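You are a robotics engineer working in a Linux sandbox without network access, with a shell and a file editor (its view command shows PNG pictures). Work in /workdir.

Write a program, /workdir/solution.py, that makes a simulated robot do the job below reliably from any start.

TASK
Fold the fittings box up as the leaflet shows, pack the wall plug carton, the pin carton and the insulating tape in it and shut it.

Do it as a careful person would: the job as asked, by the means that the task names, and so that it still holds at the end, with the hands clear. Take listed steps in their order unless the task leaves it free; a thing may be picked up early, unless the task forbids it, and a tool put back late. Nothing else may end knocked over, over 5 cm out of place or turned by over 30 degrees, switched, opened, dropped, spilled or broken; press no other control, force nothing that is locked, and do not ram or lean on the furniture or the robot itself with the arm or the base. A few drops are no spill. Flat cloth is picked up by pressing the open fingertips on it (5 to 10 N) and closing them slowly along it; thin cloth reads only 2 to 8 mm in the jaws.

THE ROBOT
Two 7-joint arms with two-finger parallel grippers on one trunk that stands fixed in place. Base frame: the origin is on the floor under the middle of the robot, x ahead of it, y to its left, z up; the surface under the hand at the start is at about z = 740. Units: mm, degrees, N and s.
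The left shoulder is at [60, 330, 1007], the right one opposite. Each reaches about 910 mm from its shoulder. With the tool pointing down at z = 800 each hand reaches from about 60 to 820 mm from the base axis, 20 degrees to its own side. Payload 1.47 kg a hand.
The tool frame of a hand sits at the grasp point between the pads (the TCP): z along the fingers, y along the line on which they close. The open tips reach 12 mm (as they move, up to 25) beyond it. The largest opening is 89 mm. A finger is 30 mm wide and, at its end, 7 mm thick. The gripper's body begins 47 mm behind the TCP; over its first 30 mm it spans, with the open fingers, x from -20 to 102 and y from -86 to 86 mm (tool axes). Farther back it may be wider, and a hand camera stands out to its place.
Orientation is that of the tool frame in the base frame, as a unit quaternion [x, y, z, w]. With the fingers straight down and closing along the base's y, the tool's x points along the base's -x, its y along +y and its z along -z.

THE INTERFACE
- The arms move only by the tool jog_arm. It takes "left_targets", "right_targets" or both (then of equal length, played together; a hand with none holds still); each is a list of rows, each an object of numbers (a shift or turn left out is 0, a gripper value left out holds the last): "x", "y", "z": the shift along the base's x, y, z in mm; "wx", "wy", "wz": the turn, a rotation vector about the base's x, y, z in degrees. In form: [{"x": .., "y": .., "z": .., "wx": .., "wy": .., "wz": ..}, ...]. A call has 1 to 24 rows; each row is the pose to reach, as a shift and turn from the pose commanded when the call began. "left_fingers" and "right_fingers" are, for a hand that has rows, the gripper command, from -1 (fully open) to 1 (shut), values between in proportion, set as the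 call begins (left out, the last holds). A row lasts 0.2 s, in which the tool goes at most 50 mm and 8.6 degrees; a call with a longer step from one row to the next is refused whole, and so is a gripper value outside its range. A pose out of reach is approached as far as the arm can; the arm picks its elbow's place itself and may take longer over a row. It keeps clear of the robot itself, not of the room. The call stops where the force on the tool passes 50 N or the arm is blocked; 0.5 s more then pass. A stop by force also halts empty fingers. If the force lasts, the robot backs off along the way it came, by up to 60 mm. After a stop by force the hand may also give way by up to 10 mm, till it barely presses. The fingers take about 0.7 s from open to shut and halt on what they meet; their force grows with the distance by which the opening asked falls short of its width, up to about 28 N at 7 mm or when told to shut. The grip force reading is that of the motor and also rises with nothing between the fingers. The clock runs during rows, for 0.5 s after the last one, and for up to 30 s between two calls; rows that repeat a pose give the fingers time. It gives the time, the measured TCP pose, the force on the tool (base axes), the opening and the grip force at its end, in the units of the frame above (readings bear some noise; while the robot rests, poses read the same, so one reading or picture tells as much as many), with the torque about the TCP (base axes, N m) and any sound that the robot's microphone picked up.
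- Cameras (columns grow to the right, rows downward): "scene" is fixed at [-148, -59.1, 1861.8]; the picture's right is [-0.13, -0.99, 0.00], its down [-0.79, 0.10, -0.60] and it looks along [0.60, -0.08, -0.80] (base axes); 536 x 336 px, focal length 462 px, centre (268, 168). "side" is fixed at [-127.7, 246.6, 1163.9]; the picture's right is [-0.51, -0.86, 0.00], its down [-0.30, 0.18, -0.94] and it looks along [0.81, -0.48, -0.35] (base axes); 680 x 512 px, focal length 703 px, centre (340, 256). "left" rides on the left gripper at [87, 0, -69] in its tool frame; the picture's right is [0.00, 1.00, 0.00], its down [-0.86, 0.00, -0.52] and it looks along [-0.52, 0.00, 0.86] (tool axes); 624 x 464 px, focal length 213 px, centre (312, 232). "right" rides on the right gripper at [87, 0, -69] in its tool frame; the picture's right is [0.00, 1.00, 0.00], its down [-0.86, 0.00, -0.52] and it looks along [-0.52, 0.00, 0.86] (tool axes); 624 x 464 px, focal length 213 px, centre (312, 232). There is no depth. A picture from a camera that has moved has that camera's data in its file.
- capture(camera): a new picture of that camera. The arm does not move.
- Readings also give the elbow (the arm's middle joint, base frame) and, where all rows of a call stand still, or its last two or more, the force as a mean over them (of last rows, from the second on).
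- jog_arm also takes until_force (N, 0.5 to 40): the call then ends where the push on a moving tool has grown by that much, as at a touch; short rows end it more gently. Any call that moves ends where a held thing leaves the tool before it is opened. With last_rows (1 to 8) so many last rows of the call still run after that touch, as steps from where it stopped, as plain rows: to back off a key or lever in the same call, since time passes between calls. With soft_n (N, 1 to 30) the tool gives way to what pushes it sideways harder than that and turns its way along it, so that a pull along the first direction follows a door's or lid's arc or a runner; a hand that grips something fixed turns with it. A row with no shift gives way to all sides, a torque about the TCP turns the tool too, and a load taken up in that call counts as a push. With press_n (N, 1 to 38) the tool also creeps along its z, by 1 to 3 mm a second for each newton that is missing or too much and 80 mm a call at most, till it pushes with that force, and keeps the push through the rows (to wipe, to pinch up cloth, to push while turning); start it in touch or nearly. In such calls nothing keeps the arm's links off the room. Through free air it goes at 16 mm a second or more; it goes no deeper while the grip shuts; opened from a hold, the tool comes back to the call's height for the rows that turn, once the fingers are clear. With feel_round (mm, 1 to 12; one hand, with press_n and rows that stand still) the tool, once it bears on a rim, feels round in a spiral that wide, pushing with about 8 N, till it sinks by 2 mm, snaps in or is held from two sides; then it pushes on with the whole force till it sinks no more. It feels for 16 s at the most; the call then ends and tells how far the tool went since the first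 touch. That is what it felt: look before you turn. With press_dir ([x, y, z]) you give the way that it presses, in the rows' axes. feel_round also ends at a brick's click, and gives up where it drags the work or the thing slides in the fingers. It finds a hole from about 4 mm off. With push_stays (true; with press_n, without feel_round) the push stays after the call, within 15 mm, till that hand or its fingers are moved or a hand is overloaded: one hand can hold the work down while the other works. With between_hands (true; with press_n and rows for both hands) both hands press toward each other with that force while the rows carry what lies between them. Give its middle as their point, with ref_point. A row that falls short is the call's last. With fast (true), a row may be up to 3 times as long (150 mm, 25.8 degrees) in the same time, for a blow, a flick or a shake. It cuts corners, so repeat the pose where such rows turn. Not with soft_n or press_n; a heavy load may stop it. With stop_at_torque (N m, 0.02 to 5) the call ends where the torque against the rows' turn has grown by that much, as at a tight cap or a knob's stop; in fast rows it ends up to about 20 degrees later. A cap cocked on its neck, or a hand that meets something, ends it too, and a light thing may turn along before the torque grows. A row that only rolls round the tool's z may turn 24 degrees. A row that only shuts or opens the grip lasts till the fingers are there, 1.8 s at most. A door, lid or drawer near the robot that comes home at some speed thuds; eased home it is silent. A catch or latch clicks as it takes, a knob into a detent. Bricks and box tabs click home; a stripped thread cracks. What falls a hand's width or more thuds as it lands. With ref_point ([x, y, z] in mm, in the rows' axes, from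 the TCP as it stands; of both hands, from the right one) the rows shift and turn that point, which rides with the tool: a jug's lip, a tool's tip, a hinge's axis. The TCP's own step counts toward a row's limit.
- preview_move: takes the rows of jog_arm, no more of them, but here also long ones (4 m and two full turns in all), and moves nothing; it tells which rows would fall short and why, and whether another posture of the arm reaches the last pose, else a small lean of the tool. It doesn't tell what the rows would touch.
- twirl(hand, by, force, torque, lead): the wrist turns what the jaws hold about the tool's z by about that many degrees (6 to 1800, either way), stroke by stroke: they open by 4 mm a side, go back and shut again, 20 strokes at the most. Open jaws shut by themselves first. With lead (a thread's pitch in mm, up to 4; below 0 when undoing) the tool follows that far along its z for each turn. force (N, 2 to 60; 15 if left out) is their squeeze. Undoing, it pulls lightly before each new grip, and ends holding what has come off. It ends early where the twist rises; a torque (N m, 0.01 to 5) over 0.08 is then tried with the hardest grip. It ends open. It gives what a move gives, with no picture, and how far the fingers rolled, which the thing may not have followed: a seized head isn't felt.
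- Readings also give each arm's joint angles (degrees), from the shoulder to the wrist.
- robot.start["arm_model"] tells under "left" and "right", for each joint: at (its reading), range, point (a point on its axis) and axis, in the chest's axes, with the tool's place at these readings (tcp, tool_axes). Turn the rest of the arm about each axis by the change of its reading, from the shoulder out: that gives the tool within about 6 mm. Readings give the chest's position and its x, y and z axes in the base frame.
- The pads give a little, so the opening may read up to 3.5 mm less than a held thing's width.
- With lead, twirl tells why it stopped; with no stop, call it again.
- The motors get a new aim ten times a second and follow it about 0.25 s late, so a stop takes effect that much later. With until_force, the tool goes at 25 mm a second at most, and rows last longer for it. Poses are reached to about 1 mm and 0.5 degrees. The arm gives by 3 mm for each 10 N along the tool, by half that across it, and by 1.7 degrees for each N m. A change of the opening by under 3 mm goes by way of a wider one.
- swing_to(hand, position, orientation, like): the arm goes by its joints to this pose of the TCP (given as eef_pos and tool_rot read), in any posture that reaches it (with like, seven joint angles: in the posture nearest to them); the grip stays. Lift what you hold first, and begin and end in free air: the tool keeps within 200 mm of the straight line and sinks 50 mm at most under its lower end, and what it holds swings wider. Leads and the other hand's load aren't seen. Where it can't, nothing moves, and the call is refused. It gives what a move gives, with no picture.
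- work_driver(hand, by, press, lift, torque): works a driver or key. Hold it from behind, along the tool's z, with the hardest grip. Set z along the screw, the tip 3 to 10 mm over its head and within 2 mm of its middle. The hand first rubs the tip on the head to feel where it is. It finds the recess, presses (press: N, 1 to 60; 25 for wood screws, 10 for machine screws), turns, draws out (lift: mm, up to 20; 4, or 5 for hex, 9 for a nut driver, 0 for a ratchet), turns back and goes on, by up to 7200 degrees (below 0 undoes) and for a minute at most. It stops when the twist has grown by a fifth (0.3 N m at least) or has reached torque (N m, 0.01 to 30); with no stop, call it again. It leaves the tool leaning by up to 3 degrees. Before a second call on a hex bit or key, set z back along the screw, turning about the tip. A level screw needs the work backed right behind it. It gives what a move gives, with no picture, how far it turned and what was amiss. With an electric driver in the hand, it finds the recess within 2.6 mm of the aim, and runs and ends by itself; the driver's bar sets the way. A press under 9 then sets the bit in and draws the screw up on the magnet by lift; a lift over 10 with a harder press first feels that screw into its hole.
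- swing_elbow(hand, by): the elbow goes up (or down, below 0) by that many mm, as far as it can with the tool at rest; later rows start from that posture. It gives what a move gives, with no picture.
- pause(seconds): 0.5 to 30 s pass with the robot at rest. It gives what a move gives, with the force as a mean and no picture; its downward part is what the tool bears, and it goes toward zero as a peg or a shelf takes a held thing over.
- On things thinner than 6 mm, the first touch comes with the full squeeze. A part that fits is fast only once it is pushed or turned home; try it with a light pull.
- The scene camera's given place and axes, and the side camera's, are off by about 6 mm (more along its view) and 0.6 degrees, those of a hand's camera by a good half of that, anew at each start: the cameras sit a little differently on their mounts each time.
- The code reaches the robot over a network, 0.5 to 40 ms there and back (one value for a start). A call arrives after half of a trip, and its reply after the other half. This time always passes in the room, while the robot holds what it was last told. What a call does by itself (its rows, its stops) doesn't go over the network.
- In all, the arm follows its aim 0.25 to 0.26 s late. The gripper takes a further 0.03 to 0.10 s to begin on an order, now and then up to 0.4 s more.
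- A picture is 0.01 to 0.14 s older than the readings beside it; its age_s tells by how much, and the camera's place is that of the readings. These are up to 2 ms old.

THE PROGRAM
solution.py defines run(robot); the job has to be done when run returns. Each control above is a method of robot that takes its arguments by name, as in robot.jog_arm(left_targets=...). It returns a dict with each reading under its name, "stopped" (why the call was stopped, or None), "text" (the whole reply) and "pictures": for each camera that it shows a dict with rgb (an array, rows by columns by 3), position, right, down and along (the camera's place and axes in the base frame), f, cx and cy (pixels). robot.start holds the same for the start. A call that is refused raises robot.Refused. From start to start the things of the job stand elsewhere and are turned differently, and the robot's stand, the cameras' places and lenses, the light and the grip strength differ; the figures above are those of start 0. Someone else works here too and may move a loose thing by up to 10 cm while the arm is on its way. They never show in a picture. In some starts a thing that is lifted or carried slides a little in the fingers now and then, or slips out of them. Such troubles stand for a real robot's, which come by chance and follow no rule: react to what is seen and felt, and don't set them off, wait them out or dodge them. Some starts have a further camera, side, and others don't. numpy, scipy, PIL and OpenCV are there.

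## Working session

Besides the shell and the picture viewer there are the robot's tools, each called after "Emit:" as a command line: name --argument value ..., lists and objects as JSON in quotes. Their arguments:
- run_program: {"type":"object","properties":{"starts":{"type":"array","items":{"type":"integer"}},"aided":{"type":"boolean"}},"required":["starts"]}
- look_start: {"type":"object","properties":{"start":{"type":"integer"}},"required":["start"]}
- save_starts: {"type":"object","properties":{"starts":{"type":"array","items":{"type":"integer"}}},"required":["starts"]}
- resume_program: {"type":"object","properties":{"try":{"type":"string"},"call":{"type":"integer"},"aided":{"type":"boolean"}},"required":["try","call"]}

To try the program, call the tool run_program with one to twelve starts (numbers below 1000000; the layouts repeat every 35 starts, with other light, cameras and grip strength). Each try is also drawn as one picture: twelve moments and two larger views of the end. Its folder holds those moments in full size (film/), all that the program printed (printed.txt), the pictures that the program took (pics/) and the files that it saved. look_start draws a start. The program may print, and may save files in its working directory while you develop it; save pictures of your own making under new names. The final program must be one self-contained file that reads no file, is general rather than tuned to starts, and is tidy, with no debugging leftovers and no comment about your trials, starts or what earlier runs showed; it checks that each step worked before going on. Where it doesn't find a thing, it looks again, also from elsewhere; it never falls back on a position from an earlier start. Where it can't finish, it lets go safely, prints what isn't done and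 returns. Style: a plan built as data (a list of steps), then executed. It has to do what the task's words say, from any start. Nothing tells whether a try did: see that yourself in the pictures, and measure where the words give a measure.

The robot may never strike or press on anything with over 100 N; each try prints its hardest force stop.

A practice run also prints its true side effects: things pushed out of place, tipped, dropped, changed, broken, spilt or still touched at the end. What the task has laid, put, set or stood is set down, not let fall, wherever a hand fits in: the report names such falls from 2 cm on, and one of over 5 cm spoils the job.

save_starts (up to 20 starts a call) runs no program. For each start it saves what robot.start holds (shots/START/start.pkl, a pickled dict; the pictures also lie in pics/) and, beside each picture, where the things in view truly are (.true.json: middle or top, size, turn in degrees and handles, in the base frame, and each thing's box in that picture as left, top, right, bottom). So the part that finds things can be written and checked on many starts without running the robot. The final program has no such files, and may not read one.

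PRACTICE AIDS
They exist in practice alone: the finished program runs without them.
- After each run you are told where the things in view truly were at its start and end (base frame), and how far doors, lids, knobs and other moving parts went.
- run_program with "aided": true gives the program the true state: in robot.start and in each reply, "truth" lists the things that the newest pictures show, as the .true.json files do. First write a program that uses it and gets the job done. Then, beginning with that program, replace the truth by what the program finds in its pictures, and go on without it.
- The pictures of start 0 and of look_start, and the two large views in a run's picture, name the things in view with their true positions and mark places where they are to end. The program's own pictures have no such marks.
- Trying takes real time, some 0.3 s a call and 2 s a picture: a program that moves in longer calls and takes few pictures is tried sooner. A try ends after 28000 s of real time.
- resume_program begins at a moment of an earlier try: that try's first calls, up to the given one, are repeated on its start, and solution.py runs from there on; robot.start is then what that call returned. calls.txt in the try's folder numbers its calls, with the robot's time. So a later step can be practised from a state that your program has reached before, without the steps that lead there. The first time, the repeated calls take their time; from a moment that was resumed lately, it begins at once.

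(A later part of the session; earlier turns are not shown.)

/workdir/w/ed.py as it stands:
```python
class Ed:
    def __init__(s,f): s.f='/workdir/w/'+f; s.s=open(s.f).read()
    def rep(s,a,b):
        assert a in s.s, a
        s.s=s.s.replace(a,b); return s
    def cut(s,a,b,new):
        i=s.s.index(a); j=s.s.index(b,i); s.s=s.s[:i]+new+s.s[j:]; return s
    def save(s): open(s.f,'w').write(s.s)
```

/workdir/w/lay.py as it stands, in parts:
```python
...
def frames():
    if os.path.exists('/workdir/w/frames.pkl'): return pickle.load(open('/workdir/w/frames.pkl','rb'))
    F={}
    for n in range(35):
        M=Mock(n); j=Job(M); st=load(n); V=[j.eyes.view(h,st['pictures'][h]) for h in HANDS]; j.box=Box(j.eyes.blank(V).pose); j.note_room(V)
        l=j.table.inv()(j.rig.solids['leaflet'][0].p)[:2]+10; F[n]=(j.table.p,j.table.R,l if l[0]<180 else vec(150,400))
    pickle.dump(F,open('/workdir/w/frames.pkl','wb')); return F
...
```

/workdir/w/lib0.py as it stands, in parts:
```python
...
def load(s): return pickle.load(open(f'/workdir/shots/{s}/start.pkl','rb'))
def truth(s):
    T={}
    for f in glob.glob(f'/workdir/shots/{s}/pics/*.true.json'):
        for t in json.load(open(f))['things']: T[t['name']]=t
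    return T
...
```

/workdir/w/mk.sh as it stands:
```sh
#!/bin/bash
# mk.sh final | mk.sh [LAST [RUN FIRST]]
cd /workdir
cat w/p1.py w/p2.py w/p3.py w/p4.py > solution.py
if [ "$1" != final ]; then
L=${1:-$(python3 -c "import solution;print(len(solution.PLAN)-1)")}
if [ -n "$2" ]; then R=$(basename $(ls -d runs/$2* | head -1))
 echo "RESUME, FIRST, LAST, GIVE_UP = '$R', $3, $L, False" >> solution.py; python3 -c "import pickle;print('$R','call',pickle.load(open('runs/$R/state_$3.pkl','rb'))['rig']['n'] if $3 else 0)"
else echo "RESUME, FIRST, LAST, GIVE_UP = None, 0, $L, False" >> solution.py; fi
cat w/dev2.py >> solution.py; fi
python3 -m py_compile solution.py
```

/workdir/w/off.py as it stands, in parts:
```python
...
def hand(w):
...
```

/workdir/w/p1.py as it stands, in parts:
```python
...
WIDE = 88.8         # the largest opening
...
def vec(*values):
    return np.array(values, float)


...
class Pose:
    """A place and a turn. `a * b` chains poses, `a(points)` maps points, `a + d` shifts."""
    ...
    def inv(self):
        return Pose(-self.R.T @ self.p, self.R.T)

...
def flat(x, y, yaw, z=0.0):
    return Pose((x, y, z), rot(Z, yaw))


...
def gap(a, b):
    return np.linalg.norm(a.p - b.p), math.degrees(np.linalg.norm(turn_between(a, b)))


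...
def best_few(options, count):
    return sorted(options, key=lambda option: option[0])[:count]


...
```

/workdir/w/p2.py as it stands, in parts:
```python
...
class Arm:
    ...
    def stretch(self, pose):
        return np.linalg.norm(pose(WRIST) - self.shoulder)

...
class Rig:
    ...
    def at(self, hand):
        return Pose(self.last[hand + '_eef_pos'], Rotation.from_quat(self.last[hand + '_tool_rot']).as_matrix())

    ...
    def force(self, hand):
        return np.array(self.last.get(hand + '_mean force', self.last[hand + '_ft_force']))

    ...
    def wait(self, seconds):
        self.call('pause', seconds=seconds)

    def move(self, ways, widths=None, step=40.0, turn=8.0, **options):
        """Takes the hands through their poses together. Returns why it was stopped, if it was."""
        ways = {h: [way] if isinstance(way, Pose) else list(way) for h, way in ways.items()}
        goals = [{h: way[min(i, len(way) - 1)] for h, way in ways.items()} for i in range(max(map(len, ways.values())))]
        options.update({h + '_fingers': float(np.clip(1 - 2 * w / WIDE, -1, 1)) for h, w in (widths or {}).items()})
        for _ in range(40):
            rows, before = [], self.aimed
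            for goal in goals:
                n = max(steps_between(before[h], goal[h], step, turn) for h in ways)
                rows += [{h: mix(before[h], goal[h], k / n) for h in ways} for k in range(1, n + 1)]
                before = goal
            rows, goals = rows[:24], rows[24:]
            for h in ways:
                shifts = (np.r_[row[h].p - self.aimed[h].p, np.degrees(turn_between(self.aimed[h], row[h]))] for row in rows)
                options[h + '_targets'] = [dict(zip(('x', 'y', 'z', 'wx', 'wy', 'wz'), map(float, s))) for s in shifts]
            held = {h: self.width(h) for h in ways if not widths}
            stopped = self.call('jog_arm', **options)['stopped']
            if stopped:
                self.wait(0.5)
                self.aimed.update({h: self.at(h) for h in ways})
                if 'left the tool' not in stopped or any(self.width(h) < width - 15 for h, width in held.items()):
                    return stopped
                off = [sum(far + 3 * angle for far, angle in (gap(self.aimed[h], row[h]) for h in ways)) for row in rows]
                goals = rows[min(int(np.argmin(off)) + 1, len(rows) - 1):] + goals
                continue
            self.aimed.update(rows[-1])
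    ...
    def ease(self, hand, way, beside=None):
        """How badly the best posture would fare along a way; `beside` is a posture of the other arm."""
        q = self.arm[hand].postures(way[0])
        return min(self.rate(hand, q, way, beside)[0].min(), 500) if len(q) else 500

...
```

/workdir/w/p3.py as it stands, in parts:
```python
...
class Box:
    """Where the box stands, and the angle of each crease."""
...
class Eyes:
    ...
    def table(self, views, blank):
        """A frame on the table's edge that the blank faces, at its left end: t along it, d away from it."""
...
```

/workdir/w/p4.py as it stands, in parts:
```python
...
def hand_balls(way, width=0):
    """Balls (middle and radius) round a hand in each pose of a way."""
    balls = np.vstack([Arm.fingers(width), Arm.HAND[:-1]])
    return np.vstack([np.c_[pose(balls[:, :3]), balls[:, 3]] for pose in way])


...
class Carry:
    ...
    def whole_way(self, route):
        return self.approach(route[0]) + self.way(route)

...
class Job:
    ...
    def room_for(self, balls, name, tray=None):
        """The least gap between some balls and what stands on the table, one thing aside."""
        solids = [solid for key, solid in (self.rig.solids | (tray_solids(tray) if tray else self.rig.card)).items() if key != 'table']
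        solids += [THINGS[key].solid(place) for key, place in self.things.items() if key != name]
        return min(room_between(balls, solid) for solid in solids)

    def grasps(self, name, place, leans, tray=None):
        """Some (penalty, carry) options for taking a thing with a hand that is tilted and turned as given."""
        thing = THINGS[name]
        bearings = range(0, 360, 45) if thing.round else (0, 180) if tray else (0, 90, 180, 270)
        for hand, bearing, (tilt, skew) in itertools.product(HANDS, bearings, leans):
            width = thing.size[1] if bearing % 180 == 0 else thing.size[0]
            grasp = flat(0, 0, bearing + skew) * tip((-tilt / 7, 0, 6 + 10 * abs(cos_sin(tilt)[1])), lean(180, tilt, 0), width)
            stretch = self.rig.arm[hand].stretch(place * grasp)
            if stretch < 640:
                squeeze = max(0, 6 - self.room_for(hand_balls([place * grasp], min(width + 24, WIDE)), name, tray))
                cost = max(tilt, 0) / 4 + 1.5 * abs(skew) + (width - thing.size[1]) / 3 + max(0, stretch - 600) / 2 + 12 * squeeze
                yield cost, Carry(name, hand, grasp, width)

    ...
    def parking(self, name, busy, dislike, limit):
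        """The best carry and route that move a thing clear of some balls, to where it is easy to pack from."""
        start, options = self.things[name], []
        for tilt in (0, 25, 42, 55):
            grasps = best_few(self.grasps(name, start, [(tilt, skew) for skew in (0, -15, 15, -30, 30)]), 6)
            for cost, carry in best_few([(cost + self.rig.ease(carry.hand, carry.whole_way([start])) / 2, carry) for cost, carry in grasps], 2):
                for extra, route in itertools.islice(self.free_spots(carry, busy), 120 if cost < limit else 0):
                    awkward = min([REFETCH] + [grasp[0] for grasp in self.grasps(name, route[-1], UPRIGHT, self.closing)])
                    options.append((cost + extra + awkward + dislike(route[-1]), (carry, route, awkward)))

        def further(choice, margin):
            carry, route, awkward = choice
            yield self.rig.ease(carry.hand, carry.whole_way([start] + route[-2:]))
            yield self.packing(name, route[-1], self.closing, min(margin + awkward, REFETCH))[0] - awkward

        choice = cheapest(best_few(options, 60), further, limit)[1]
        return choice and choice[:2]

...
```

Emit:
run_program --starts '[71,73,74,75,76,79]' --aided true

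```text
start 71: the program ran to its end; ended at 551 s after 325 calls; force stops 0; side effects: none; picture: runs/052_start71/film.png
truly, at the start (base frame, mm): fittings box middle [575.0, -196.0, 741.0], turned -43.0 degrees; wall plug carton middle [474.0, 30.0, 749.0], turned -161.0 degrees; fittings box inside top [578.0, -194.0, 742.0], turned -43.0 degrees; pin carton middle [877.0, -255.0, 748.0], turned 26.0 degrees; insulating tape middle [569.0, 96.0, 748.0], turned 166.0 degrees; fittings box left front ear middle [453.0, -181.0, 741.0], turned to -0.0 degrees (shut 90.0, open 0.0); fittings box front wall middle [524.0, -250.0, 741.0], turned to -0.0 degrees (shut 90.0, open 0.0); fittings box left inner wall middle [457.0, -84.0, 741.0], turned to -0.0 degrees (shut 90.0, open 0.0); fittings box left lid wing middle [611.0, -25.0, 741.0], turned to 0.0 degrees (shut 90.0, open 0.0); fittings box left back ear middle [553.0, -75.0, 741.0], turned to 0.0 degrees (shut 90.0, open 0.0); fittings box left wall top middle [477.0, -103.0, 741.0], turned to -0.0 degrees (shut 90.0, open 0.0); fittings box left outer wall middle [497.0, -123.0, 741.0], turned to -0.0 degrees (shut 90.0, open 0.0); fittings box right front ear middle [597.0, -318.0, 741.0], turned to -0.0 degrees (shut 90.0, open 0.0); fittings box right outer wall middle [653.0, -270.0, 741.0], turned to -0.0 degrees (shut 90.0, open 0.0)
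truly, at the end (base frame, mm): fittings box middle [502.0, -77.0, 741.0], turned -74.0 degrees; wall plug carton middle [487.0, -48.0, 751.0], turned -162.0 degrees; fittings box inside top [506.0, -75.0, 742.0], turned -74.0 degrees; pin carton middle [503.0, -107.0, 750.0], turned 16.0 degrees; insulating tape middle [495.0, -56.0, 768.0], turned 165.0 degrees; fittings box right wall top middle [524.0, -152.0, 793.0], turned to 94.1 degrees (shut 90.0, open 0.0); fittings box right front ear middle [497.0, -160.0, 766.0], turned to 89.4 degrees (shut 90.0, open 0.0); fittings box right outer wall middle [525.0, -154.0, 767.0], turned to 89.5 degrees (shut 90.0, open 0.0); fittings box right lid wing middle [521.0, -144.0, 772.0], turned to 97.3 degrees (shut 90.0, open 0.0); fittings box right inner wall middle [524.0, -149.0, 767.0], turned to 85.1 degrees (shut 90.0, open 0.0); fittings box right back ear middle [550.0, -144.0, 765.0], turned to 89.4 degrees (shut 90.0, open 0.0); fittings box front wall middle [454.0, -91.0, 767.0], turned to 87.3 degrees (shut 90.0, open 0.0); fittings box tuck flap middle [457.0, -90.0, 766.0], turned to 88.5 degrees (shut 90.0, open 0.0); fittings box lid middle [502.0, -77.0, 791.0], turned to 91.0 degrees (shut 90.0, open 0.0)
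truly, parts that move: fittings box left front ear turns from 90 (shut) to 0 (open) degrees: -0 at the start, -0 to 167.7 on the way, 89.4 at the end; fittings box front wall turns from 90 (shut) to 0 (open) degrees: -0 at the start, -0.6 to 90.1 on the way, 87.3 at the end; fittings box left inner wall turns from 90 (shut) to 0 (open) degrees: -0 at the start, -0 to 106.3 on the way, 84.1 at the end; fittings box left lid wing turns from 90 (shut) to 0 (open) degrees: 0 at the start, -0.8 to 165 on the way, 95.6 at the end; fittings box left back ear turns from 90 (shut) to 0 (open) degrees: 0 at the start, 0 to 157.9 on the way, 89.4 at the end; fittings box left wall top turns from 90 (shut) to 0 (open) degrees: -0 at the start, -0 to 103.3 on the way, 95 at the end; fittings box left outer wall turns from 90 (shut) to 0 (open) degrees: -0 at the start, -0 to 90.6 on the way, 89.5 at the end; fittings box right front ear turns from 90 (shut) to 0 (open) degrees: -0 at the start, -0 to 164.7 on the way, 89.4 at the end
END BW=92? FW=87 LLG=96? L=91 RLG=97 TF=88 | [1 0 1] -0 tilt 0

start 73: the program ran to its end; ended at 564 s after 320 calls; force stops 0; side effects: none; picture: runs/052_start73/film.png
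truly, at the start (base frame, mm): fittings box middle [617.0, 18.0, 741.0], turned -77.0 degrees; wall plug carton middle [774.0, 318.0, 749.0], turned -96.0 degrees; fittings box inside top [621.0, 19.0, 742.0], turned -77.0 degrees; pin carton middle [713.0, -204.0, 748.0], turned -21.0 degrees; insulating tape middle [625.0, 261.0, 748.0], turned -72.0 degrees; fittings box left inner wall middle [581.0, 177.0, 741.0], turned to -0.0 degrees (shut 90.0, open 0.0); fittings box left wall top middle [587.0, 150.0, 741.0], turned to -0.0 degrees (shut 90.0, open 0.0); fittings box left front ear middle [524.0, 99.0, 741.0], turned to -0.0 degrees (shut 90.0, open 0.0); fittings box left outer wall middle [593.0, 122.0, 741.0], turned to -0.0 degrees (shut 90.0, open 0.0); fittings box right front ear middle [568.0, -95.0, 741.0], turned to -0.0 degrees (shut 90.0, open 0.0); fittings box front wall middle [545.0, 2.0, 741.0], turned to 0.0 degrees (shut 90.0, open 0.0); fittings box left back ear middle [666.0, 131.0, 741.0], turned to 0.0 degrees (shut 90.0, open 0.0); fittings box right outer wall middle [641.0, -86.0, 741.0], turned to -0.0 degrees (shut 90.0, open 0.0); fittings box right wall top middle [647.0, -114.0, 741.0], turned to -0.0 degrees (shut 90.0, open 0.0); wide washer middle [560.0, -303.0, 759.0], turned 0.0 degrees; fittings box right inner wall middle [653.0, -141.0, 741.0], turned to -0.0 degrees (shut 90.0, open 0.0)
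truly, at the end (base frame, mm): fittings box middle [570.0, -2.0, 741.0], turned -86.0 degrees; wall plug carton middle [567.0, 25.0, 751.0], turned -175.0 degrees; fittings box inside top [574.0, -2.0, 742.0], turned -86.0 degrees; pin carton middle [565.0, -34.0, 750.0], turned 3.0 degrees; insulating tape middle [574.0, 19.0, 768.0], turned -75.0 degrees; wide washer middle [560.0, -413.0, 759.0], turned 0.0 degrees; wide washer middle [560.0, -358.0, 759.0], turned 0.0 degrees; wide washer middle [560.0, -468.0, 759.0], turned 0.0 degrees; washer holder middle [560.0, -385.0, 751.0], turned -90.0 degrees; wide washer middle [560.0, -303.0, 759.0], turned 0.0 degrees; dome nut middle [560.0, -550.0, 748.0], turned 0.0 degrees; dome nut middle [560.0, -597.0, 748.0], turned 25.0 degrees; dome nut middle [560.0, -644.0, 748.0], turned 50.0 degrees; bedside shelf middle [685.0, -490.0, 756.0], turned -90.0 degrees; dome nut middle [560.0, -691.0, 748.0], turned 75.0 degrees; shelf bracket middle [699.0, -295.0, 780.0], turned -86.0 degrees
truly, parts that move: fittings box left inner wall turns from 90 (shut) to 0 (open) degrees: -0 at the start, -0 to 108.4 on the way, 86.3 at the end; fittings box left wall top turns from 90 (shut) to 0 (open) degrees: -0 at the start, -0 to 103.5 on the way, 92.9 at the end; fittings box left front ear turns from 90 (shut) to 0 (open) degrees: -0 at the start, -0 to 163.1 on the way, 89.4 at the end; fittings box left outer wall turns from 90 (shut) to 0 (open) degrees: -0 at the start, -0.6 to 90.5 on the way, 89.5 at the end; fittings box right front ear turns from 90 (shut) to 0 (open) degrees: -0 at the start, -0 to 158.2 on the way, 89.4 at the end; fittings box front wall turns from 90 (shut) to 0 (open) degrees: 0 at the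 start, -0.9 to 90 on the way, 87.4 at the end; fittings box left back ear turns from 90 (shut) to 0 (open) degrees: 0 at the start, 0 to 158.4 on the way, 89.4 at the end; fittings box right outer wall turns from 90 (shut) to 0 (open) degrees: -0 at the start, -1.7 to 90.6 on the way, 89.4 at the end
END BW=92? FW=87? LLG=93? L=91? RLG=96? TF=88? | [-1 -1  1] 0 tilt 0

start 74: the program ran to its end; ended at 346 s after 212 calls; force stops 0; side effects: none; picture: runs/052_start74/film.png
truly, at the start (base frame, mm): fittings box middle [551.0, -139.0, 741.0], turned -29.0 degrees; wall plug carton middle [520.0, 159.0, 749.0], turned -156.0 degrees; fittings box inside top [553.0, -136.0, 742.0], turned -29.0 degrees; pin carton middle [898.0, -147.0, 748.0], turned -108.0 degrees; insulating tape middle [444.0, 94.0, 748.0], turned -163.0 degrees; fittings box left front ear middle [429.0, -154.0, 741.0], turned to -0.0 degrees (shut 90.0, open 0.0); fittings box front wall middle [515.0, -204.0, 741.0], turned to 0.0 degrees (shut 90.0, open 0.0); fittings box left outer wall middle [458.0, -87.0, 741.0], turned to -0.0 degrees (shut 90.0, open 0.0); fittings box left wall top middle [433.0, -73.0, 741.0], turned to -0.0 degrees (shut 90.0, open 0.0); fittings box left inner wall middle [409.0, -59.0, 741.0], turned to -0.0 degrees (shut 90.0, open 0.0); fittings box right front ear middle [602.0, -251.0, 741.0], turned to -0.0 degrees (shut 90.0, open 0.0); fittings box left lid wing middle [544.0, 36.0, 741.0], turned to 0.0 degrees (shut 90.0, open 0.0); fittings box left back ear middle [500.0, -27.0, 741.0], turned to 0.0 degrees (shut 90.0, open 0.0); fittings box back wall middle [588.0, -74.0, 741.0], turned to -0.0 degrees (shut 90.0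, open 0.0); fittings box right outer wall middle [644.0, -192.0, 741.0], turned to -0.0 degrees (shut 90.0, open 0.0); fittings box right wall top middle [669.0, -206.0, 741.0], turned to -0.0 degrees (shut 90.0, open 0.0)
truly, at the end (base frame, mm): fittings box middle [473.0, -65.0, 741.0], turned -71.0 degrees; wall plug carton middle [466.0, -38.0, 751.0], turned -160.0 degrees; fittings box inside top [477.0, -64.0, 742.0], turned -71.0 degrees; pin carton middle [898.0, -147.0, 748.0], turned -108.0 degrees; insulating tape middle [599.0, 155.0, 748.0], turned -150.0 degrees; fittings box right lid wing middle [555.0, -133.0, 841.0], turned to 0.4 degrees (shut 90.0, open 0.0); fittings box right wall top middle [499.0, -139.0, 793.0], turned to 94.8 degrees (shut 90.0, open 0.0); fittings box right front ear middle [472.0, -149.0, 766.0], turned to 89.4 degrees (shut 90.0, open 0.0); fittings box right outer wall middle [500.0, -141.0, 767.0], turned to 89.5 degrees (shut 90.0, open 0.0); fittings box right inner wall middle [498.0, -136.0, 767.0], turned to 84.3 degrees (shut 90.0, open 0.0); fittings box right back ear middle [527.0, -129.0, 766.0], turned to 89.4 degrees (shut 90.0, open 0.0); fittings box tuck flap middle [529.0, -45.0, 910.0], turned to 0.4 degrees (shut 90.0, open 0.0); fittings box front wall middle [426.0, -81.0, 767.0], turned to 87.1 degrees (shut 90.0, open 0.0); fittings box left lid wing middle [494.0, 40.0, 841.0], turned to -0.8 degrees (shut 90.0, open 0.0); fittings box lid middle [525.0, -47.0, 840.0], turned to -1.4 degrees (shut 90.0, open 0.0)
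truly, parts that move: fittings box left front ear turns from 90 (shut) to 0 (open) degrees: -0 at the start, -0 to 163.8 on the way, 89.4 at the end; fittings box front wall turns from 90 (shut) to 0 (open) degrees: 0 at the start, -1.2 to 89.6 on the way, 87.1 at the end; fittings box left outer wall turns from 90 (shut) to 0 (open) degrees: -0 at the start, -0 to 90.7 on the way, 89.5 at the end; fittings box left wall top turns from 90 (shut) to 0 (open) degrees: -0 at the start, -0 to 102.7 on the way, 94.4 at the end; fittings box left inner wall turns from 90 (shut) to 0 (open) degrees: -0 at the start, -0.1 to 107.5 on the way, 84.8 at the end; fittings box right front ear turns from 90 (shut) to 0 (open) degrees: -0 at the start, -0 to 159.9 on the way, 89.4 at the end; fittings box left lid wing turns from 90 (shut) to 0 (open) degrees: 0 at the start, -0.8 to 0.3 on the way, -0.8 at the end; fittings box left back ear turns from 90 (shut) to 0 (open) degrees: 0 at the start, 0 to 162.7 on the way, 89.4 at the end
FAILED 16 pack the pin carton [212]: the pin carton is out of reach

start 75: the program ran to its end; ended at 561 s after 329 calls; force stops 0; side effects: none; picture: runs/052_start75/film.png
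truly, at the start (base frame, mm): fittings box middle [584.0, -100.0, 741.0], turned -83.0 degrees; wall plug carton middle [512.0, 147.0, 749.0], turned 21.0 degrees; fittings box inside top [588.0, -99.0, 742.0], turned -83.0 degrees; pin carton middle [801.0, -147.0, 750.0], turned 23.0 degrees; insulating tape middle [440.0, 55.0, 748.0], turned 42.0 degrees; fittings box right front ear middle [523.0, -207.0, 741.0], turned to 0.0 degrees (shut 90.0, open 0.0); fittings box front wall middle [510.0, -108.0, 741.0], turned to 0.0 degrees (shut 90.0, open 0.0); fittings box left inner wall middle [565.0, 62.0, 741.0], turned to -0.0 degrees (shut 90.0, open 0.0); fittings box left front ear middle [500.0, -10.0, 741.0], turned to -0.0 degrees (shut 90.0, open 0.0); fittings box right outer wall middle [596.0, -206.0, 741.0], turned to 0.0 degrees (shut 90.0, open 0.0); fittings box left wall top middle [568.0, 35.0, 741.0], turned to -0.0 degrees (shut 90.0, open 0.0); fittings box right wall top middle [599.0, -234.0, 741.0], turned to -0.0 degrees (shut 90.0, open 0.0); fittings box left outer wall middle [571.0, 6.0, 741.0], turned to -0.0 degrees (shut 90.0, open 0.0); fittings box right inner wall middle [602.0, -262.0, 741.0], turned to -0.0 degrees (shut 90.0, open 0.0); fittings box right back ear middle [667.0, -190.0, 741.0], turned to 0.0 degrees (shut 90.0, open 0.0); fittings box back wall middle [658.0, -91.0, 741.0], turned to -0.0 degrees (shut 90.0, open 0.0)
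truly, at the end (base frame, mm): fittings box middle [483.0, -59.0, 741.0], turned -73.0 degrees; wall plug carton middle [472.0, -32.0, 751.0], turned 18.0 degrees; fittings box inside top [487.0, -58.0, 742.0], turned -73.0 degrees; pin carton middle [488.0, -90.0, 750.0], turned 17.0 degrees; insulating tape middle [479.0, -37.0, 768.0], turned 62.0 degrees; fittings box right wall top middle [506.0, -134.0, 793.0], turned to 94.3 degrees (shut 90.0, open 0.0); fittings box right front ear middle [478.0, -143.0, 766.0], turned to 89.4 degrees (shut 90.0, open 0.0); fittings box right outer wall middle [506.0, -137.0, 767.0], turned to 89.5 degrees (shut 90.0, open 0.0); fittings box right inner wall middle [505.0, -132.0, 767.0], turned to 84.9 degrees (shut 90.0, open 0.0); fittings box right lid wing middle [503.0, -126.0, 772.0], turned to 96.9 degrees (shut 90.0, open 0.0); fittings box right back ear middle [531.0, -126.0, 765.0], turned to 89.4 degrees (shut 90.0, open 0.0); fittings box front wall middle [435.0, -73.0, 767.0], turned to 86.9 degrees (shut 90.0, open 0.0); fittings box tuck flap middle [438.0, -73.0, 766.0], turned to 88.5 degrees (shut 90.0, open 0.0); fittings box lid middle [483.0, -59.0, 791.0], turned to 91.0 degrees (shut 90.0, open 0.0)
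truly, parts that move: fittings box right front ear turns from 90 (shut) to 0 (open) degrees: 0 at the start, 0 to 164.8 on the way, 89.4 at the end; fittings box front wall turns from 90 (shut) to 0 (open) degrees: 0 at the start, -0.8 to 89.6 on the way, 86.9 at the end; fittings box left inner wall turns from 90 (shut) to 0 (open) degrees: -0 at the start, -0 to 106.7 on the way, 86.9 at the end; fittings box left front ear turns from 90 (shut) to 0 (open) degrees: -0 at the start, -0 to 164.1 on the way, 89.4 at the end; fittings box right outer wall turns from 90 (shut) to 0 (open) degrees: 0 at the start, -1.8 to 90.7 on the way, 89.5 at the end; fittings box left wall top turns from 90 (shut) to 0 (open) degrees: -0 at the start, -0 to 103.1 on the way, 92.3 at the end; fittings box right wall top turns from 90 (shut) to 0 (open) degrees: -0 at the start, -0.1 to 102.9 on the way, 94.3 at the end; fittings box left outer wall turns from 90 (shut) to 0 (open) degrees: -0 at the start, -0.4 to 90.6 on the way, 89.5 at the end
END BW=92? FW=87 LLG=96? L=91 RLG=97 TF=88 | [2 0 1] 0 tilt 0

start 76: the program ran to its end; ended at 554 s after 332 calls; force stops 0; side effects: none; picture: runs/052_start76/film.png
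truly, at the start (base frame, mm): fittings box middle [572.0, -157.0, 741.0], turned -66.0 degrees; wall plug carton middle [577.0, 173.0, 749.0], turned -72.0 degrees; fittings box inside top [575.0, -155.0, 742.0], turned -66.0 degrees; pin carton middle [837.0, -320.0, 748.0], turned 124.0 degrees; insulating tape middle [447.0, 52.0, 748.0], turned 167.0 degrees; fittings box right wall top middle [627.0, -281.0, 741.0], turned to -0.0 degrees (shut 90.0, open 0.0); fittings box right front ear middle [546.0, -277.0, 741.0], turned to -0.0 degrees (shut 90.0, open 0.0); fittings box right inner wall middle [638.0, -306.0, 741.0], turned to -0.0 degrees (shut 90.0, open 0.0); fittings box right outer wall middle [615.0, -255.0, 741.0], turned to -0.0 degrees (shut 90.0, open 0.0); fittings box right back ear middle [679.0, -218.0, 741.0], turned to 0.0 degrees (shut 90.0, open 0.0); fittings box front wall middle [504.0, -187.0, 741.0], turned to 0.0 degrees (shut 90.0, open 0.0); fittings box back wall middle [640.0, -127.0, 741.0], turned to -0.0 degrees (shut 90.0, open 0.0); fittings box right lid wing middle [745.0, -180.0, 741.0], turned to 0.0 degrees (shut 90.0, open 0.0); fittings box lid middle [707.0, -97.0, 741.0], turned to -0.0 degrees (shut 90.0, open 0.0); fittings box left front ear middle [465.0, -96.0, 741.0], turned to -0.0 degrees (shut 90.0, open 0.0); fittings box left inner wall middle [506.0, -8.0, 741.0], turned to -0.0 degrees (shut 90.0, open 0.0)
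truly, at the end (base frame, mm): fittings box middle [496.0, -77.0, 741.0], turned -75.0 degrees; wall plug carton middle [489.0, -50.0, 751.0], turned -164.0 degrees; fittings box inside top [500.0, -76.0, 742.0], turned -75.0 degrees; pin carton middle [499.0, -108.0, 750.0], turned -164.0 degrees; insulating tape middle [493.0, -56.0, 768.0], turned -144.0 degrees; fittings box right wall top middle [517.0, -153.0, 793.0], turned to 94.1 degrees (shut 90.0, open 0.0); fittings box right front ear middle [489.0, -160.0, 767.0], turned to 89.4 degrees (shut 90.0, open 0.0); fittings box right outer wall middle [518.0, -155.0, 767.0], turned to 89.5 degrees (shut 90.0, open 0.0); fittings box right lid wing middle [514.0, -145.0, 772.0], turned to 94.7 degrees (shut 90.0, open 0.0); fittings box right inner wall middle [516.0, -150.0, 767.0], turned to 85.1 degrees (shut 90.0, open 0.0); fittings box right back ear middle [543.0, -145.0, 765.0], turned to 89.4 degrees (shut 90.0, open 0.0); fittings box front wall middle [448.0, -90.0, 767.0], turned to 85.6 degrees (shut 90.0, open 0.0); fittings box tuck flap middle [451.0, -89.0, 766.0], turned to 88.4 degrees (shut 90.0, open 0.0); fittings box lid middle [496.0, -77.0, 791.0], turned to 91.0 degrees (shut 90.0, open 0.0)
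truly, parts that move: fittings box right wall top turns from 90 (shut) to 0 (open) degrees: -0 at the start, -0.1 to 102.8 on the way, 94.1 at the end; fittings box right front ear turns from 90 (shut) to 0 (open) degrees: -0 at the start, -0 to 154.2 on the way, 89.4 at the end; fittings box right inner wall turns from 90 (shut) to 0 (open) degrees: -0 at the start, -0.1 to 105.7 on the way, 85.1 at the end; fittings box right outer wall turns from 90 (shut) to 0 (open) degrees: -0 at the start, -1.7 to 90.7 on the way, 89.5 at the end; fittings box right back ear turns from 90 (shut) to 0 (open) degrees: 0 at the start, -0.3 to 172 on the way, 89.4 at the end; fittings box front wall turns from 90 (shut) to 0 (open) degrees: 0 at the start, -0.7 to 89.1 on the way, 85.6 at the end; fittings box back wall turns from 90 (shut) to 0 (open) degrees: -0 at the start, -0 to 140.9 on the way, 91.5 at the end; fittings box right lid wing turns from 90 (shut) to 0 (open) degrees: 0 at the start, 0 to 163.7 on the way, 94.7 at the end
END BW=92? FW=86 LLG=95? L=91 RLG=95 TF=88 | [-1  0  1] -0 tilt 0

start 79: the program ran to its end; ended at 56 s after 30 calls; force stops 0; side effects: none; picture: runs/052_start79/film.png
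truly, at the start (base frame, mm): fittings box middle [527.0, -83.0, 741.0], turned -84.0 degrees; wall plug carton middle [575.0, 154.0, 749.0], turned 127.0 degrees; fittings box inside top [531.0, -82.0, 742.0], turned -84.0 degrees; pin carton middle [837.0, -288.0, 748.0], turned 122.0 degrees; insulating tape middle [513.0, 270.0, 748.0], turned -80.0 degrees; fittings box left inner wall middle [509.0, 79.0, 741.0], turned to -0.0 degrees (shut 90.0, open 0.0); fittings box left wall top middle [512.0, 52.0, 741.0], turned to -0.0 degrees (shut 90.0, open 0.0); fittings box right front ear middle [466.0, -189.0, 741.0], turned to -0.0 degrees (shut 90.0, open 0.0); fittings box left front ear middle [444.0, 8.0, 741.0], turned to -0.0 degrees (shut 90.0, open 0.0); fittings box left outer wall middle [515.0, 24.0, 741.0], turned to -0.0 degrees (shut 90.0, open 0.0); fittings box front wall middle [454.0, -91.0, 741.0], turned to 0.0 degrees (shut 90.0, open 0.0); fittings box right outer wall middle [539.0, -189.0, 741.0], turned to -0.0 degrees (shut 90.0, open 0.0); fittings box right wall top middle [542.0, -217.0, 741.0], turned to -0.0 degrees (shut 90.0, open 0.0); fittings box right inner wall middle [545.0, -245.0, 741.0], turned to -0.0 degrees (shut 90.0, open 0.0); fittings box left back ear middle [589.0, 24.0, 741.0], turned to 0.0 degrees (shut 90.0, open 0.0); fittings box right back ear middle [611.0, -173.0, 741.0], turned to 0.0 degrees (shut 90.0, open 0.0)
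truly, at the end (base frame, mm): fittings box middle [496.0, -147.0, 741.0], turned -72.0 degrees; wall plug carton middle [575.0, 154.0, 749.0], turned 127.0 degrees; fittings box inside top [500.0, -146.0, 742.0], turned -72.0 degrees; pin carton middle [837.0, -288.0, 748.0], turned 122.0 degrees; insulating tape middle [513.0, 270.0, 748.0], turned -80.0 degrees; fittings box back wall middle [567.0, -124.0, 741.0], turned to 0.0 degrees (shut 90.0, open 0.0); fittings box lid middle [637.0, -101.0, 741.0], turned to 0.0 degrees (shut 90.0, open 0.0); fittings box right back ear middle [596.0, -219.0, 741.0], turned to 0.5 degrees (shut 90.0, open 0.0); fittings box left back ear middle [535.0, -30.0, 741.0], turned to 0.8 degrees (shut 90.0, open 0.0); fittings box right outer wall middle [529.0, -249.0, 741.0], turned to 0.1 degrees (shut 90.0, open 0.0); fittings box right lid wing middle [667.0, -188.0, 741.0], turned to 0.4 degrees (shut 90.0, open 0.0); fittings box left lid wing middle [610.0, -14.0, 741.0], turned to 0.3 degrees (shut 90.0, open 0.0); fittings box left outer wall middle [463.0, -45.0, 741.0], turned to 0.0 degrees (shut 90.0, open 0.0); fittings box front wall middle [426.0, -170.0, 741.0], turned to 0.2 degrees (shut 90.0, open 0.0); fittings box right wall top middle [538.0, -276.0, 741.0], turned to -0.0 degrees (shut 90.0, open 0.0); fittings box left wall top middle [455.0, -18.0, 741.0], turned to -0.0 degrees (shut 90.0, open 0.0)
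truly, parts that move: fittings box left inner wall turns from 90 (shut) to 0 (open) degrees: -0 at the start, -0 to -0 on the way, -0 at the end; fittings box left wall top turns from 90 (shut) to 0 (open) degrees: -0 at the start, -0 to -0 on the way, -0 at the end; fittings box right front ear turns from 90 (shut) to 0 (open) degrees: -0 at the start, -0 to -0 on the way, 0 at the end; fittings box left front ear turns from 90 (shut) to 0 (open) degrees: -0 at the start, -0 to -0 on the way, -0 at the end; fittings box left outer wall turns from 90 (shut) to 0 (open) degrees: -0 at the start, -0 to 0.1 on the way, 0 at the end; fittings box front wall turns from 90 (shut) to 0 (open) degrees: 0 at the start, 0 to 0.2 on the way, 0.2 at the end; fittings box right outer wall turns from 90 (shut) to 0 (open) degrees: -0 at the start, -0 to 0.1 on the way, 0.1 at the end; fittings box right wall top turns from 90 (shut) to 0 (open) degrees: -0 at the start, -0 to -0 on the way, -0 at the end
FAILED 3 slide the blank to the edge [30]: the right arm fell short by 6 mm and 0 degrees
```

```bash
cd /workdir/w; python3 an.py 052; tail -5 ../runs/052_start79/full.txt | cut -c1-260; tail -8 ../runs/052_start79/log.txt | cut -c1-200; grep -A14 "== 15" ../runs/052_start74/log.txt | cut -c1-160; grep -E "W |offsets" ../runs/052_start74/log.txt
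```

```text
052_start71: 2037
052_start73: <5> Pr162 | <11> [137] sleft-tool 1.8 20.4 | 2276
052_start74: <16> FAILED the pin carton is out of reach [ -9 -27 -4 132 -2 75 -12] [ -7 -27 -5 132 -2 75 -12] BW=87? FW=87 | [0 1 1] -0 tilt 0
052_start75: <17> shift [260] insu seen 4 true -0 dz -0 tilt 0 | 2208
052_start76: <0> swing wanted [ 14. 1. 5. 118. -0. 48. -65.] got [ 44 2 -25 118 1 48 -66] | <15> shift [189] wall seen 0 true -3 dz -4 tilt 1 | <16> [223] sleft-tool 60.5 0.0 | <16> look_for [230] pin carton True pin [-1. -0.5] -1 z8 t0 | 2139
052_start79: <3> FAILED the right arm fell short by 6 mm and 0 degrees [ -7 -27 -5 132 -2 75 -11] [ 17 28 5 113 -4 39 -84] | [ 0 -1 1] 0 tilt 0
25 jog_arm 50  | [ 59 -39   1] 11 tilt 0 l: [ 390.  410. 1031.] F[-0.  0.  0.] w0.2 [ -7 -27  -5 132  -2  75 -11] r: [ 534. -156.  783.] F[1. 1. 4.] w66.1 [  13   22    7  121   -5   36 -111]
26 pause 51  | [ 59 -39   1] 11 tilt 0 l: [ 390.  410. 1030.] F[ 0. -0. -0.] w0.2 [ -7 -27  -5 132  -2  75 -11] r: [ 529. -158.  778.] F[-0. -0. -0.] w66.1 [  13   23    7  122   -5   36 -111]
27 jog_arm 53  | [ 59 -39   1] 11 tilt 0 l: [ 390.  410. 1030.] F[ 0. -0.  0.] w0.2 [ -7 -27  -5 132  -2  75 -11] r: [ 530. -157.  989.] F[-0. -1.  0.] w66.1 [  11    5   10  107   -1   68 -114]
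28 pause 54  | [ 59 -39   1] 11 tilt 0 l: [ 390.  410. 1030.] F[-0.  0. -0.] w0.2 [ -7 -27  -5 132  -2  75 -11] r: [ 531. -157.  989.] F[-0.  0.  0.] w66.1 [  11    5   10  107   -1   68 -114]
30 jog_arm 56  | [ 0 -1  1] 0 tilt 0 l: [ 390.  410. 1030.] F[-0.  0.  1.] w0.2 [ -7 -27  -5 132  -2  75 -11] r: [ 559. -130.  775.] F[-0.  0.  1.] w66.1 [ 17  28   5 113  -4  39 -84]
   W [472.1 -94.8] -70 C [472.1 -64.8] -70 edge 320.0
== 2 clear the blank's way [15] t=26 real=54  | [ 0 -1  1] -0 tilt 0
== 3 slide the blank to the edge [15] t=26 real=54  | [ 0 -1  1] -0 tilt 0
   see [19] found 0.94 moved [ 0.8 -0.1] 0.1 fw -0 bw 0 lid 0 :  | [-1 -1  1] -1 tilt 0
   [22] stopped: stopped in row 4 (right hand): the held thing left the tool; the commanded pose is now the 0.2 65.8
   [25] stopped: stopped in row 3 (right hand): the held thing left the tool; the commanded pose is now the 0.2 66.1
   see [29] found 0.94 moved [ 59.6 -37.9] 11.3 fw -0 bw -0 lid 0 :  | [ 0 -1  1] 0 tilt 0
FAILED the right arm fell short by 6 mm and 0 degrees [ -7 -27  -5 132  -2  75 -11] [ 17  28   5 113  -4  39 -84]  | [ 0 -1  1] 0 tilt 0
== 15 pack the wall plug carton [189] t=307 real=646 BW=87? FW=87? | [0 0 1] -0 tilt 0
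   shift [199] wall seen 1 true -0 dz 0 tilt 0
   take [199] left tilt 10 180 [ 45. 345.] True 43.3 wall [-1.   0.7] 0 z9 t0
   see [202] found 0.89 moved [ 1.5 -1.3] 0.4 fw 86 bw 88 lid 0 : BW=87 FW=87 | [-1  2  1] -1 tilt 0
   shift [202] wall seen 1 true -1 dz 0 tilt 0
   set_down [207] [187. 115.] True wall [-1.   0.4] -0 z11 t0
   see [210] found 0.93 moved [-0.5  0.6] -0.3 fw 86 bw 87 lid 0 : BW=87 FW=87 | [0 1 1] -0 tilt 0
== 16 pack the pin carton [211] t=343 real=699 BW=87 FW=87 | [0 1 1] -0 tilt 0
FAILED the pin carton is out of reach [ -9 -27  -4 132  -2  75 -12] [ -7 -27  -5 132  -2  75 -12] BW=87? FW=87 | [0 1 1] -0 tilt 0
   offsets [-0.8, -3.54, -0.72, -0.11, 0.23, -0.11] [-0.66, 2.1, -1.11, 0.1, 0.02, 0.14] table [251.4  14.5] -45.24 leaflet [ 95. 390.] wall [1. 1.] 1 z9 t0 pin  [2.9 0.2] -1 z8 t0 insu [-0.1  0.5] 0 z8 t0
   W [472.3 -94.4] -74 C [472.3 -64.4] -70 edge 340.0
```

```bash
cd /workdir/w; export OMP_NUM_THREADS=1; cat lay.py | head -30 | cut -c1-200; cat > st.py <<'E'
# load a dev state offline: job=state(RUNDIR, i)
import sys,pickle,time,glob
for _f in ('p1','p2','p3','p4'): exec(open(f'/workdir/w/{_f}.py').read())
np.set_printoptions(precision=1,suppress=True,linewidth=200)
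def rich(v):
    if isinstance(v, tuple) and v and isinstance(v[0], str): return Pose(*v[1:]) if v[0] == '#pose' else Box(rich(v[1]), v[2])
    if isinstance(v, dict): return {k: rich(x) for k, x in v.items()}
    if isinstance(v, (tuple, list)): return type(v)(map(rich, v))
    return v
def state(run,i,cls=None):
    st=rich(pickle.load(open(f'/workdir/runs/{run}/state_{i}.pkl','rb')))
    class R: start={'chest position':[0,0,1007],'chest axes':np.eye(3),**st['rig']['last'],'arm_model':st['model']}
    job=(cls or Job)(R()); vars(job).update(st['job']); vars(job.rig).update(st['rig']); vars(job.eyes).update(st['eyes']); return job
E
cat > t12.py <<'E'
exec(open('st.py').read())
j=state('052_start74',16); name='pin carton'; start=j.things[name]; print(j.table.inv()(start.p), start.yaw)
for tilt in (25,42,55,65):
    for c,carry in best_few(j.grasps(name,start,[(tilt,s) for s in (0,-15,15,-30,30)]),6):
        print(tilt,carry.hand,round(carry.grasp.yaw),carry.width,round(c),round(j.rig.arm[carry.hand].stretch(start*carry.grasp)),round(j.room_for(hand_balls([start*carry.grasp],min(carry.width+24,WIDE)),name)),round(j.rig.ease(carry.hand,carry.whole_way([start]))))
E
python3 t12.py
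```

```text
# top views of layouts in table axes
import sys,time,pickle,os
exec(open('/workdir/w/mock.py').read())
for _f in ('p3','p4'): exec(open(f'/workdir/w/{_f}.py').read())
def frames():
    if os.path.exists('/workdir/w/frames.pkl'): return pickle.load(open('/workdir/w/frames.pkl','rb'))
    F={}
    for n in range(35):
        M=Mock(n); j=Job(M); st=load(n); V=[j.eyes.view(h,st['pictures'][h]) for h in HANDS]; j.box=Box(j.eyes.blank(V).pose); j.note_room(V)
        l=j.table.inv()(j.rig.solids['leaflet'][0].p)[:2]+10; F[n]=(j.table.p,j.table.R,l if l[0]<180 else vec(150,400))
    pickle.dump(F,open('/workdir/w/frames.pkl','wb')); return F
S=.36
def canvas(n,T,l):
    im=np.full((300,380,3),255,np.uint8); Ti=T.inv()
    def px(P): q=Ti(P)[...,:2]; return np.int32(np.stack([(q[...,0]+230)*S,300-(q[...,1]+230)*S],-1))
    def poly(P,c,w=1,cl=True): cv2.polylines(im,[px(np.array(P,float))],cl,c,w,cv2.LINE_AA)
    poly(T([(900,0,0),(0,0,0),(0,585,0),(900,585,0)]),(0,0,0),1,False); poly(T([(*l,0),(l[0]+420,l[1],0)]),(0,0,0),3)
    for sy in (330,-330):
        for r in (670,): poly([(60+r*math.cos(a),sy+r*math.sin(a),0) for a in np.linspace(-2,2,60)],(0,170,0) if sy>0 else (200,120,0),1,False)
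    poly([(160,-430,0),(160,430,0)],(120,120,120),2); cv2.putText(im,str(n),(4,16),0,.6,(0,0,0),2)
    return im,poly
def blank(poly,P,c):
    for nm,pn in PANELS.items(): poly(P(np.c_[pn[3],np.zeros(len(pn[3]))]),c)
COL={'wall plug carton':(255,0,0),'pin carton':(0,190,220),'insulating tape':(0,0,255)}
def thing(poly,k,P,w=2): c=THINGS[k].corners[::2]; poly(P(c[cv2.convexHull(np.float32(c[:,:2]),returnPoints=False)[:,0]]),COL[k],w)
def sheet2(ims,n=4):
    while len(ims)%n: ims.append(ims[0]*0+255)
    cv2.imwrite('/workdir/w/a.png',np.vstack([np.hstack(ims[i:i+n]) for i in range(0,len(ims),n)]))
if __name__=='__main__':
    F=frames(); ims=[]
[571.8 347.7   0. ] 71.16358604450974
65 right -75 60 66 639 16 134
65 right -60 60 82 626 28 28
```

```bash
cd /workdir/w; export OMP_NUM_THREADS=1; python3 - <<'E'
from ed import Ed
e=Ed('p4.py')
e.rep("            if stretch < 640:","            if stretch < 680:").rep("for tilt in (0, 25, 42, 55):","for tilt in (0, 25, 42, 55, 66):").save()
e=Ed('p2.py')
e.rep("""            for h in ways:
                far, angle = gap(self.at(h), self.aimed[h])
                if max(far, angle) > 5 + np.linalg.norm(self.force(h)):
                    self.aimed[h] = self.at(h)
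                    return f'the {h} arm fell short by {far:.0f} mm and {angle:.0f} degrees'
""","""            if any(map(self.lags, ways)):
                self.wait(1)
            for h in filter(self.lags, ways):
                self.aimed[h] = self.at(h)
                return f'the {h} arm fell short'
""").rep("""    def move(self, ways""","""    def lags(self, hand):
        return max(gap(self.at(hand), self.aimed[hand])) > 6 + np.linalg.norm(self.force(hand))

    def move(self, ways""").save()
E
cat > t12.py <<'E'
exec(open('st.py').read())
j=state(sys.argv[1],16); name='pin carton'; rng=np.random.default_rng(int(sys.argv[2]))
for k in range(int(sys.argv[3])):
    t,d,yaw=rng.uniform(520,660),rng.uniform(230,355),rng.uniform(0,180)
    j.things[name]=start=j.table*flat(t,d,yaw); t0=time.time()
    c=j.parking(name,vec(*start.p,0)[None],lambda p:0,280)
    print(f"{t:.0f},{d:.0f},{yaw:.0f}",c and f"{c[0].hand[0]}{math.degrees(math.acos(-c[0].grasp.R[2,2])):.0f} y{c[0].grasp.yaw:.0f} s{j.rig.arm[c[0].hand].stretch(start*c[0].grasp):.0f} {time.time()-t0:.0f}s",end=' | ',flush=True)
E
python3 t12.py 052_start74 1 16 > o1 & python3 t12.py 052_start73 2 16 > o2; wait; cat o1; echo; cat o2; python3 - <<'E'
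exec(open('lay.py').read().split('if __name__')[0])
F=frames()
print(*[f"{n}:"+'%d,%d'%tuple(Pose(*F[n][:2]).inv()(truth(n)['pin carton']['centre'])[:2]) for n in range(35)])
E
```

```text
592,349,26 r55 y15 s662 5s | 653,269,76 r66 y-15 s612 6s | 636,281,99 r66 y-30 s620 6s | 524,324,97 r66 y-15 s603 9s | 566,329,55 r55 y0 s620 8s | 583,247,73 r55 y0 s582 7s | 548,263,135 r42 y-90 s599 7s | 559,291,177 r66 y-90 s619 11s | 655,321,97 r55 y-60 s678 4s | 559,250,175 r42 y-90 s623 7s | 592,244,112 r42 y-90 s638 6s | 629,307,165 r66 y-105 s626 7s | 526,296,83 r55 y0 s599 7s | 529,310,153 r42 y-90 s625 14s | 603,263,151 r55 y-90 s595 7s | 591,294,136 r42 y-90 s648 11s | 
557,267,147 r25 y0 s637 7s | 533,305,131 r42 y0 s602 12s | 546,237,49 r66 y90 s520 7s | 612,300,27 r25 y30 s662 5s | 581,314,76 r25 y15 s647 10s | 609,351,123 r25 y-30 s675 3s | 575,253,62 r25 y90 s631 4s | 592,341,140 r25 y-15 s678 5s | 565,346,85 r42 y15 s612 9s | 617,243,19 r42 y75 s506 5s | 548,341,122 r42 y0 s621 16s | 639,311,73 r25 y-15 s662 3s | 592,304,155 r25 y-15 s659 4s | 581,342,110 r42 y0 s605 6s | 636,292,125 r25 y-75 s660 4s | 567,295,39 r42 y90 s586 4s | 0:605,244 1:580,253 2:585,317 3:631,237 4:571,352 5:498,268 6:606,183 7:558,297 8:553,316 9:623,195 10:646,174 11:631,254 12:551,279 13:609,334 14:621,330 15:606,243 16:586,339 17:560,210 18:578,326 19:629,234 20:579,262 21:607,253 22:541,251 23:527,326 24:593,217 25:533,235 26:510,266 27:582,307 28:525,247 29:595,288 30:616,243 31:629,127 32:638,230 33:550,204 34:566,238
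```

```bash
cd /workdir; w/mk.sh
```

```text
(no output)
```

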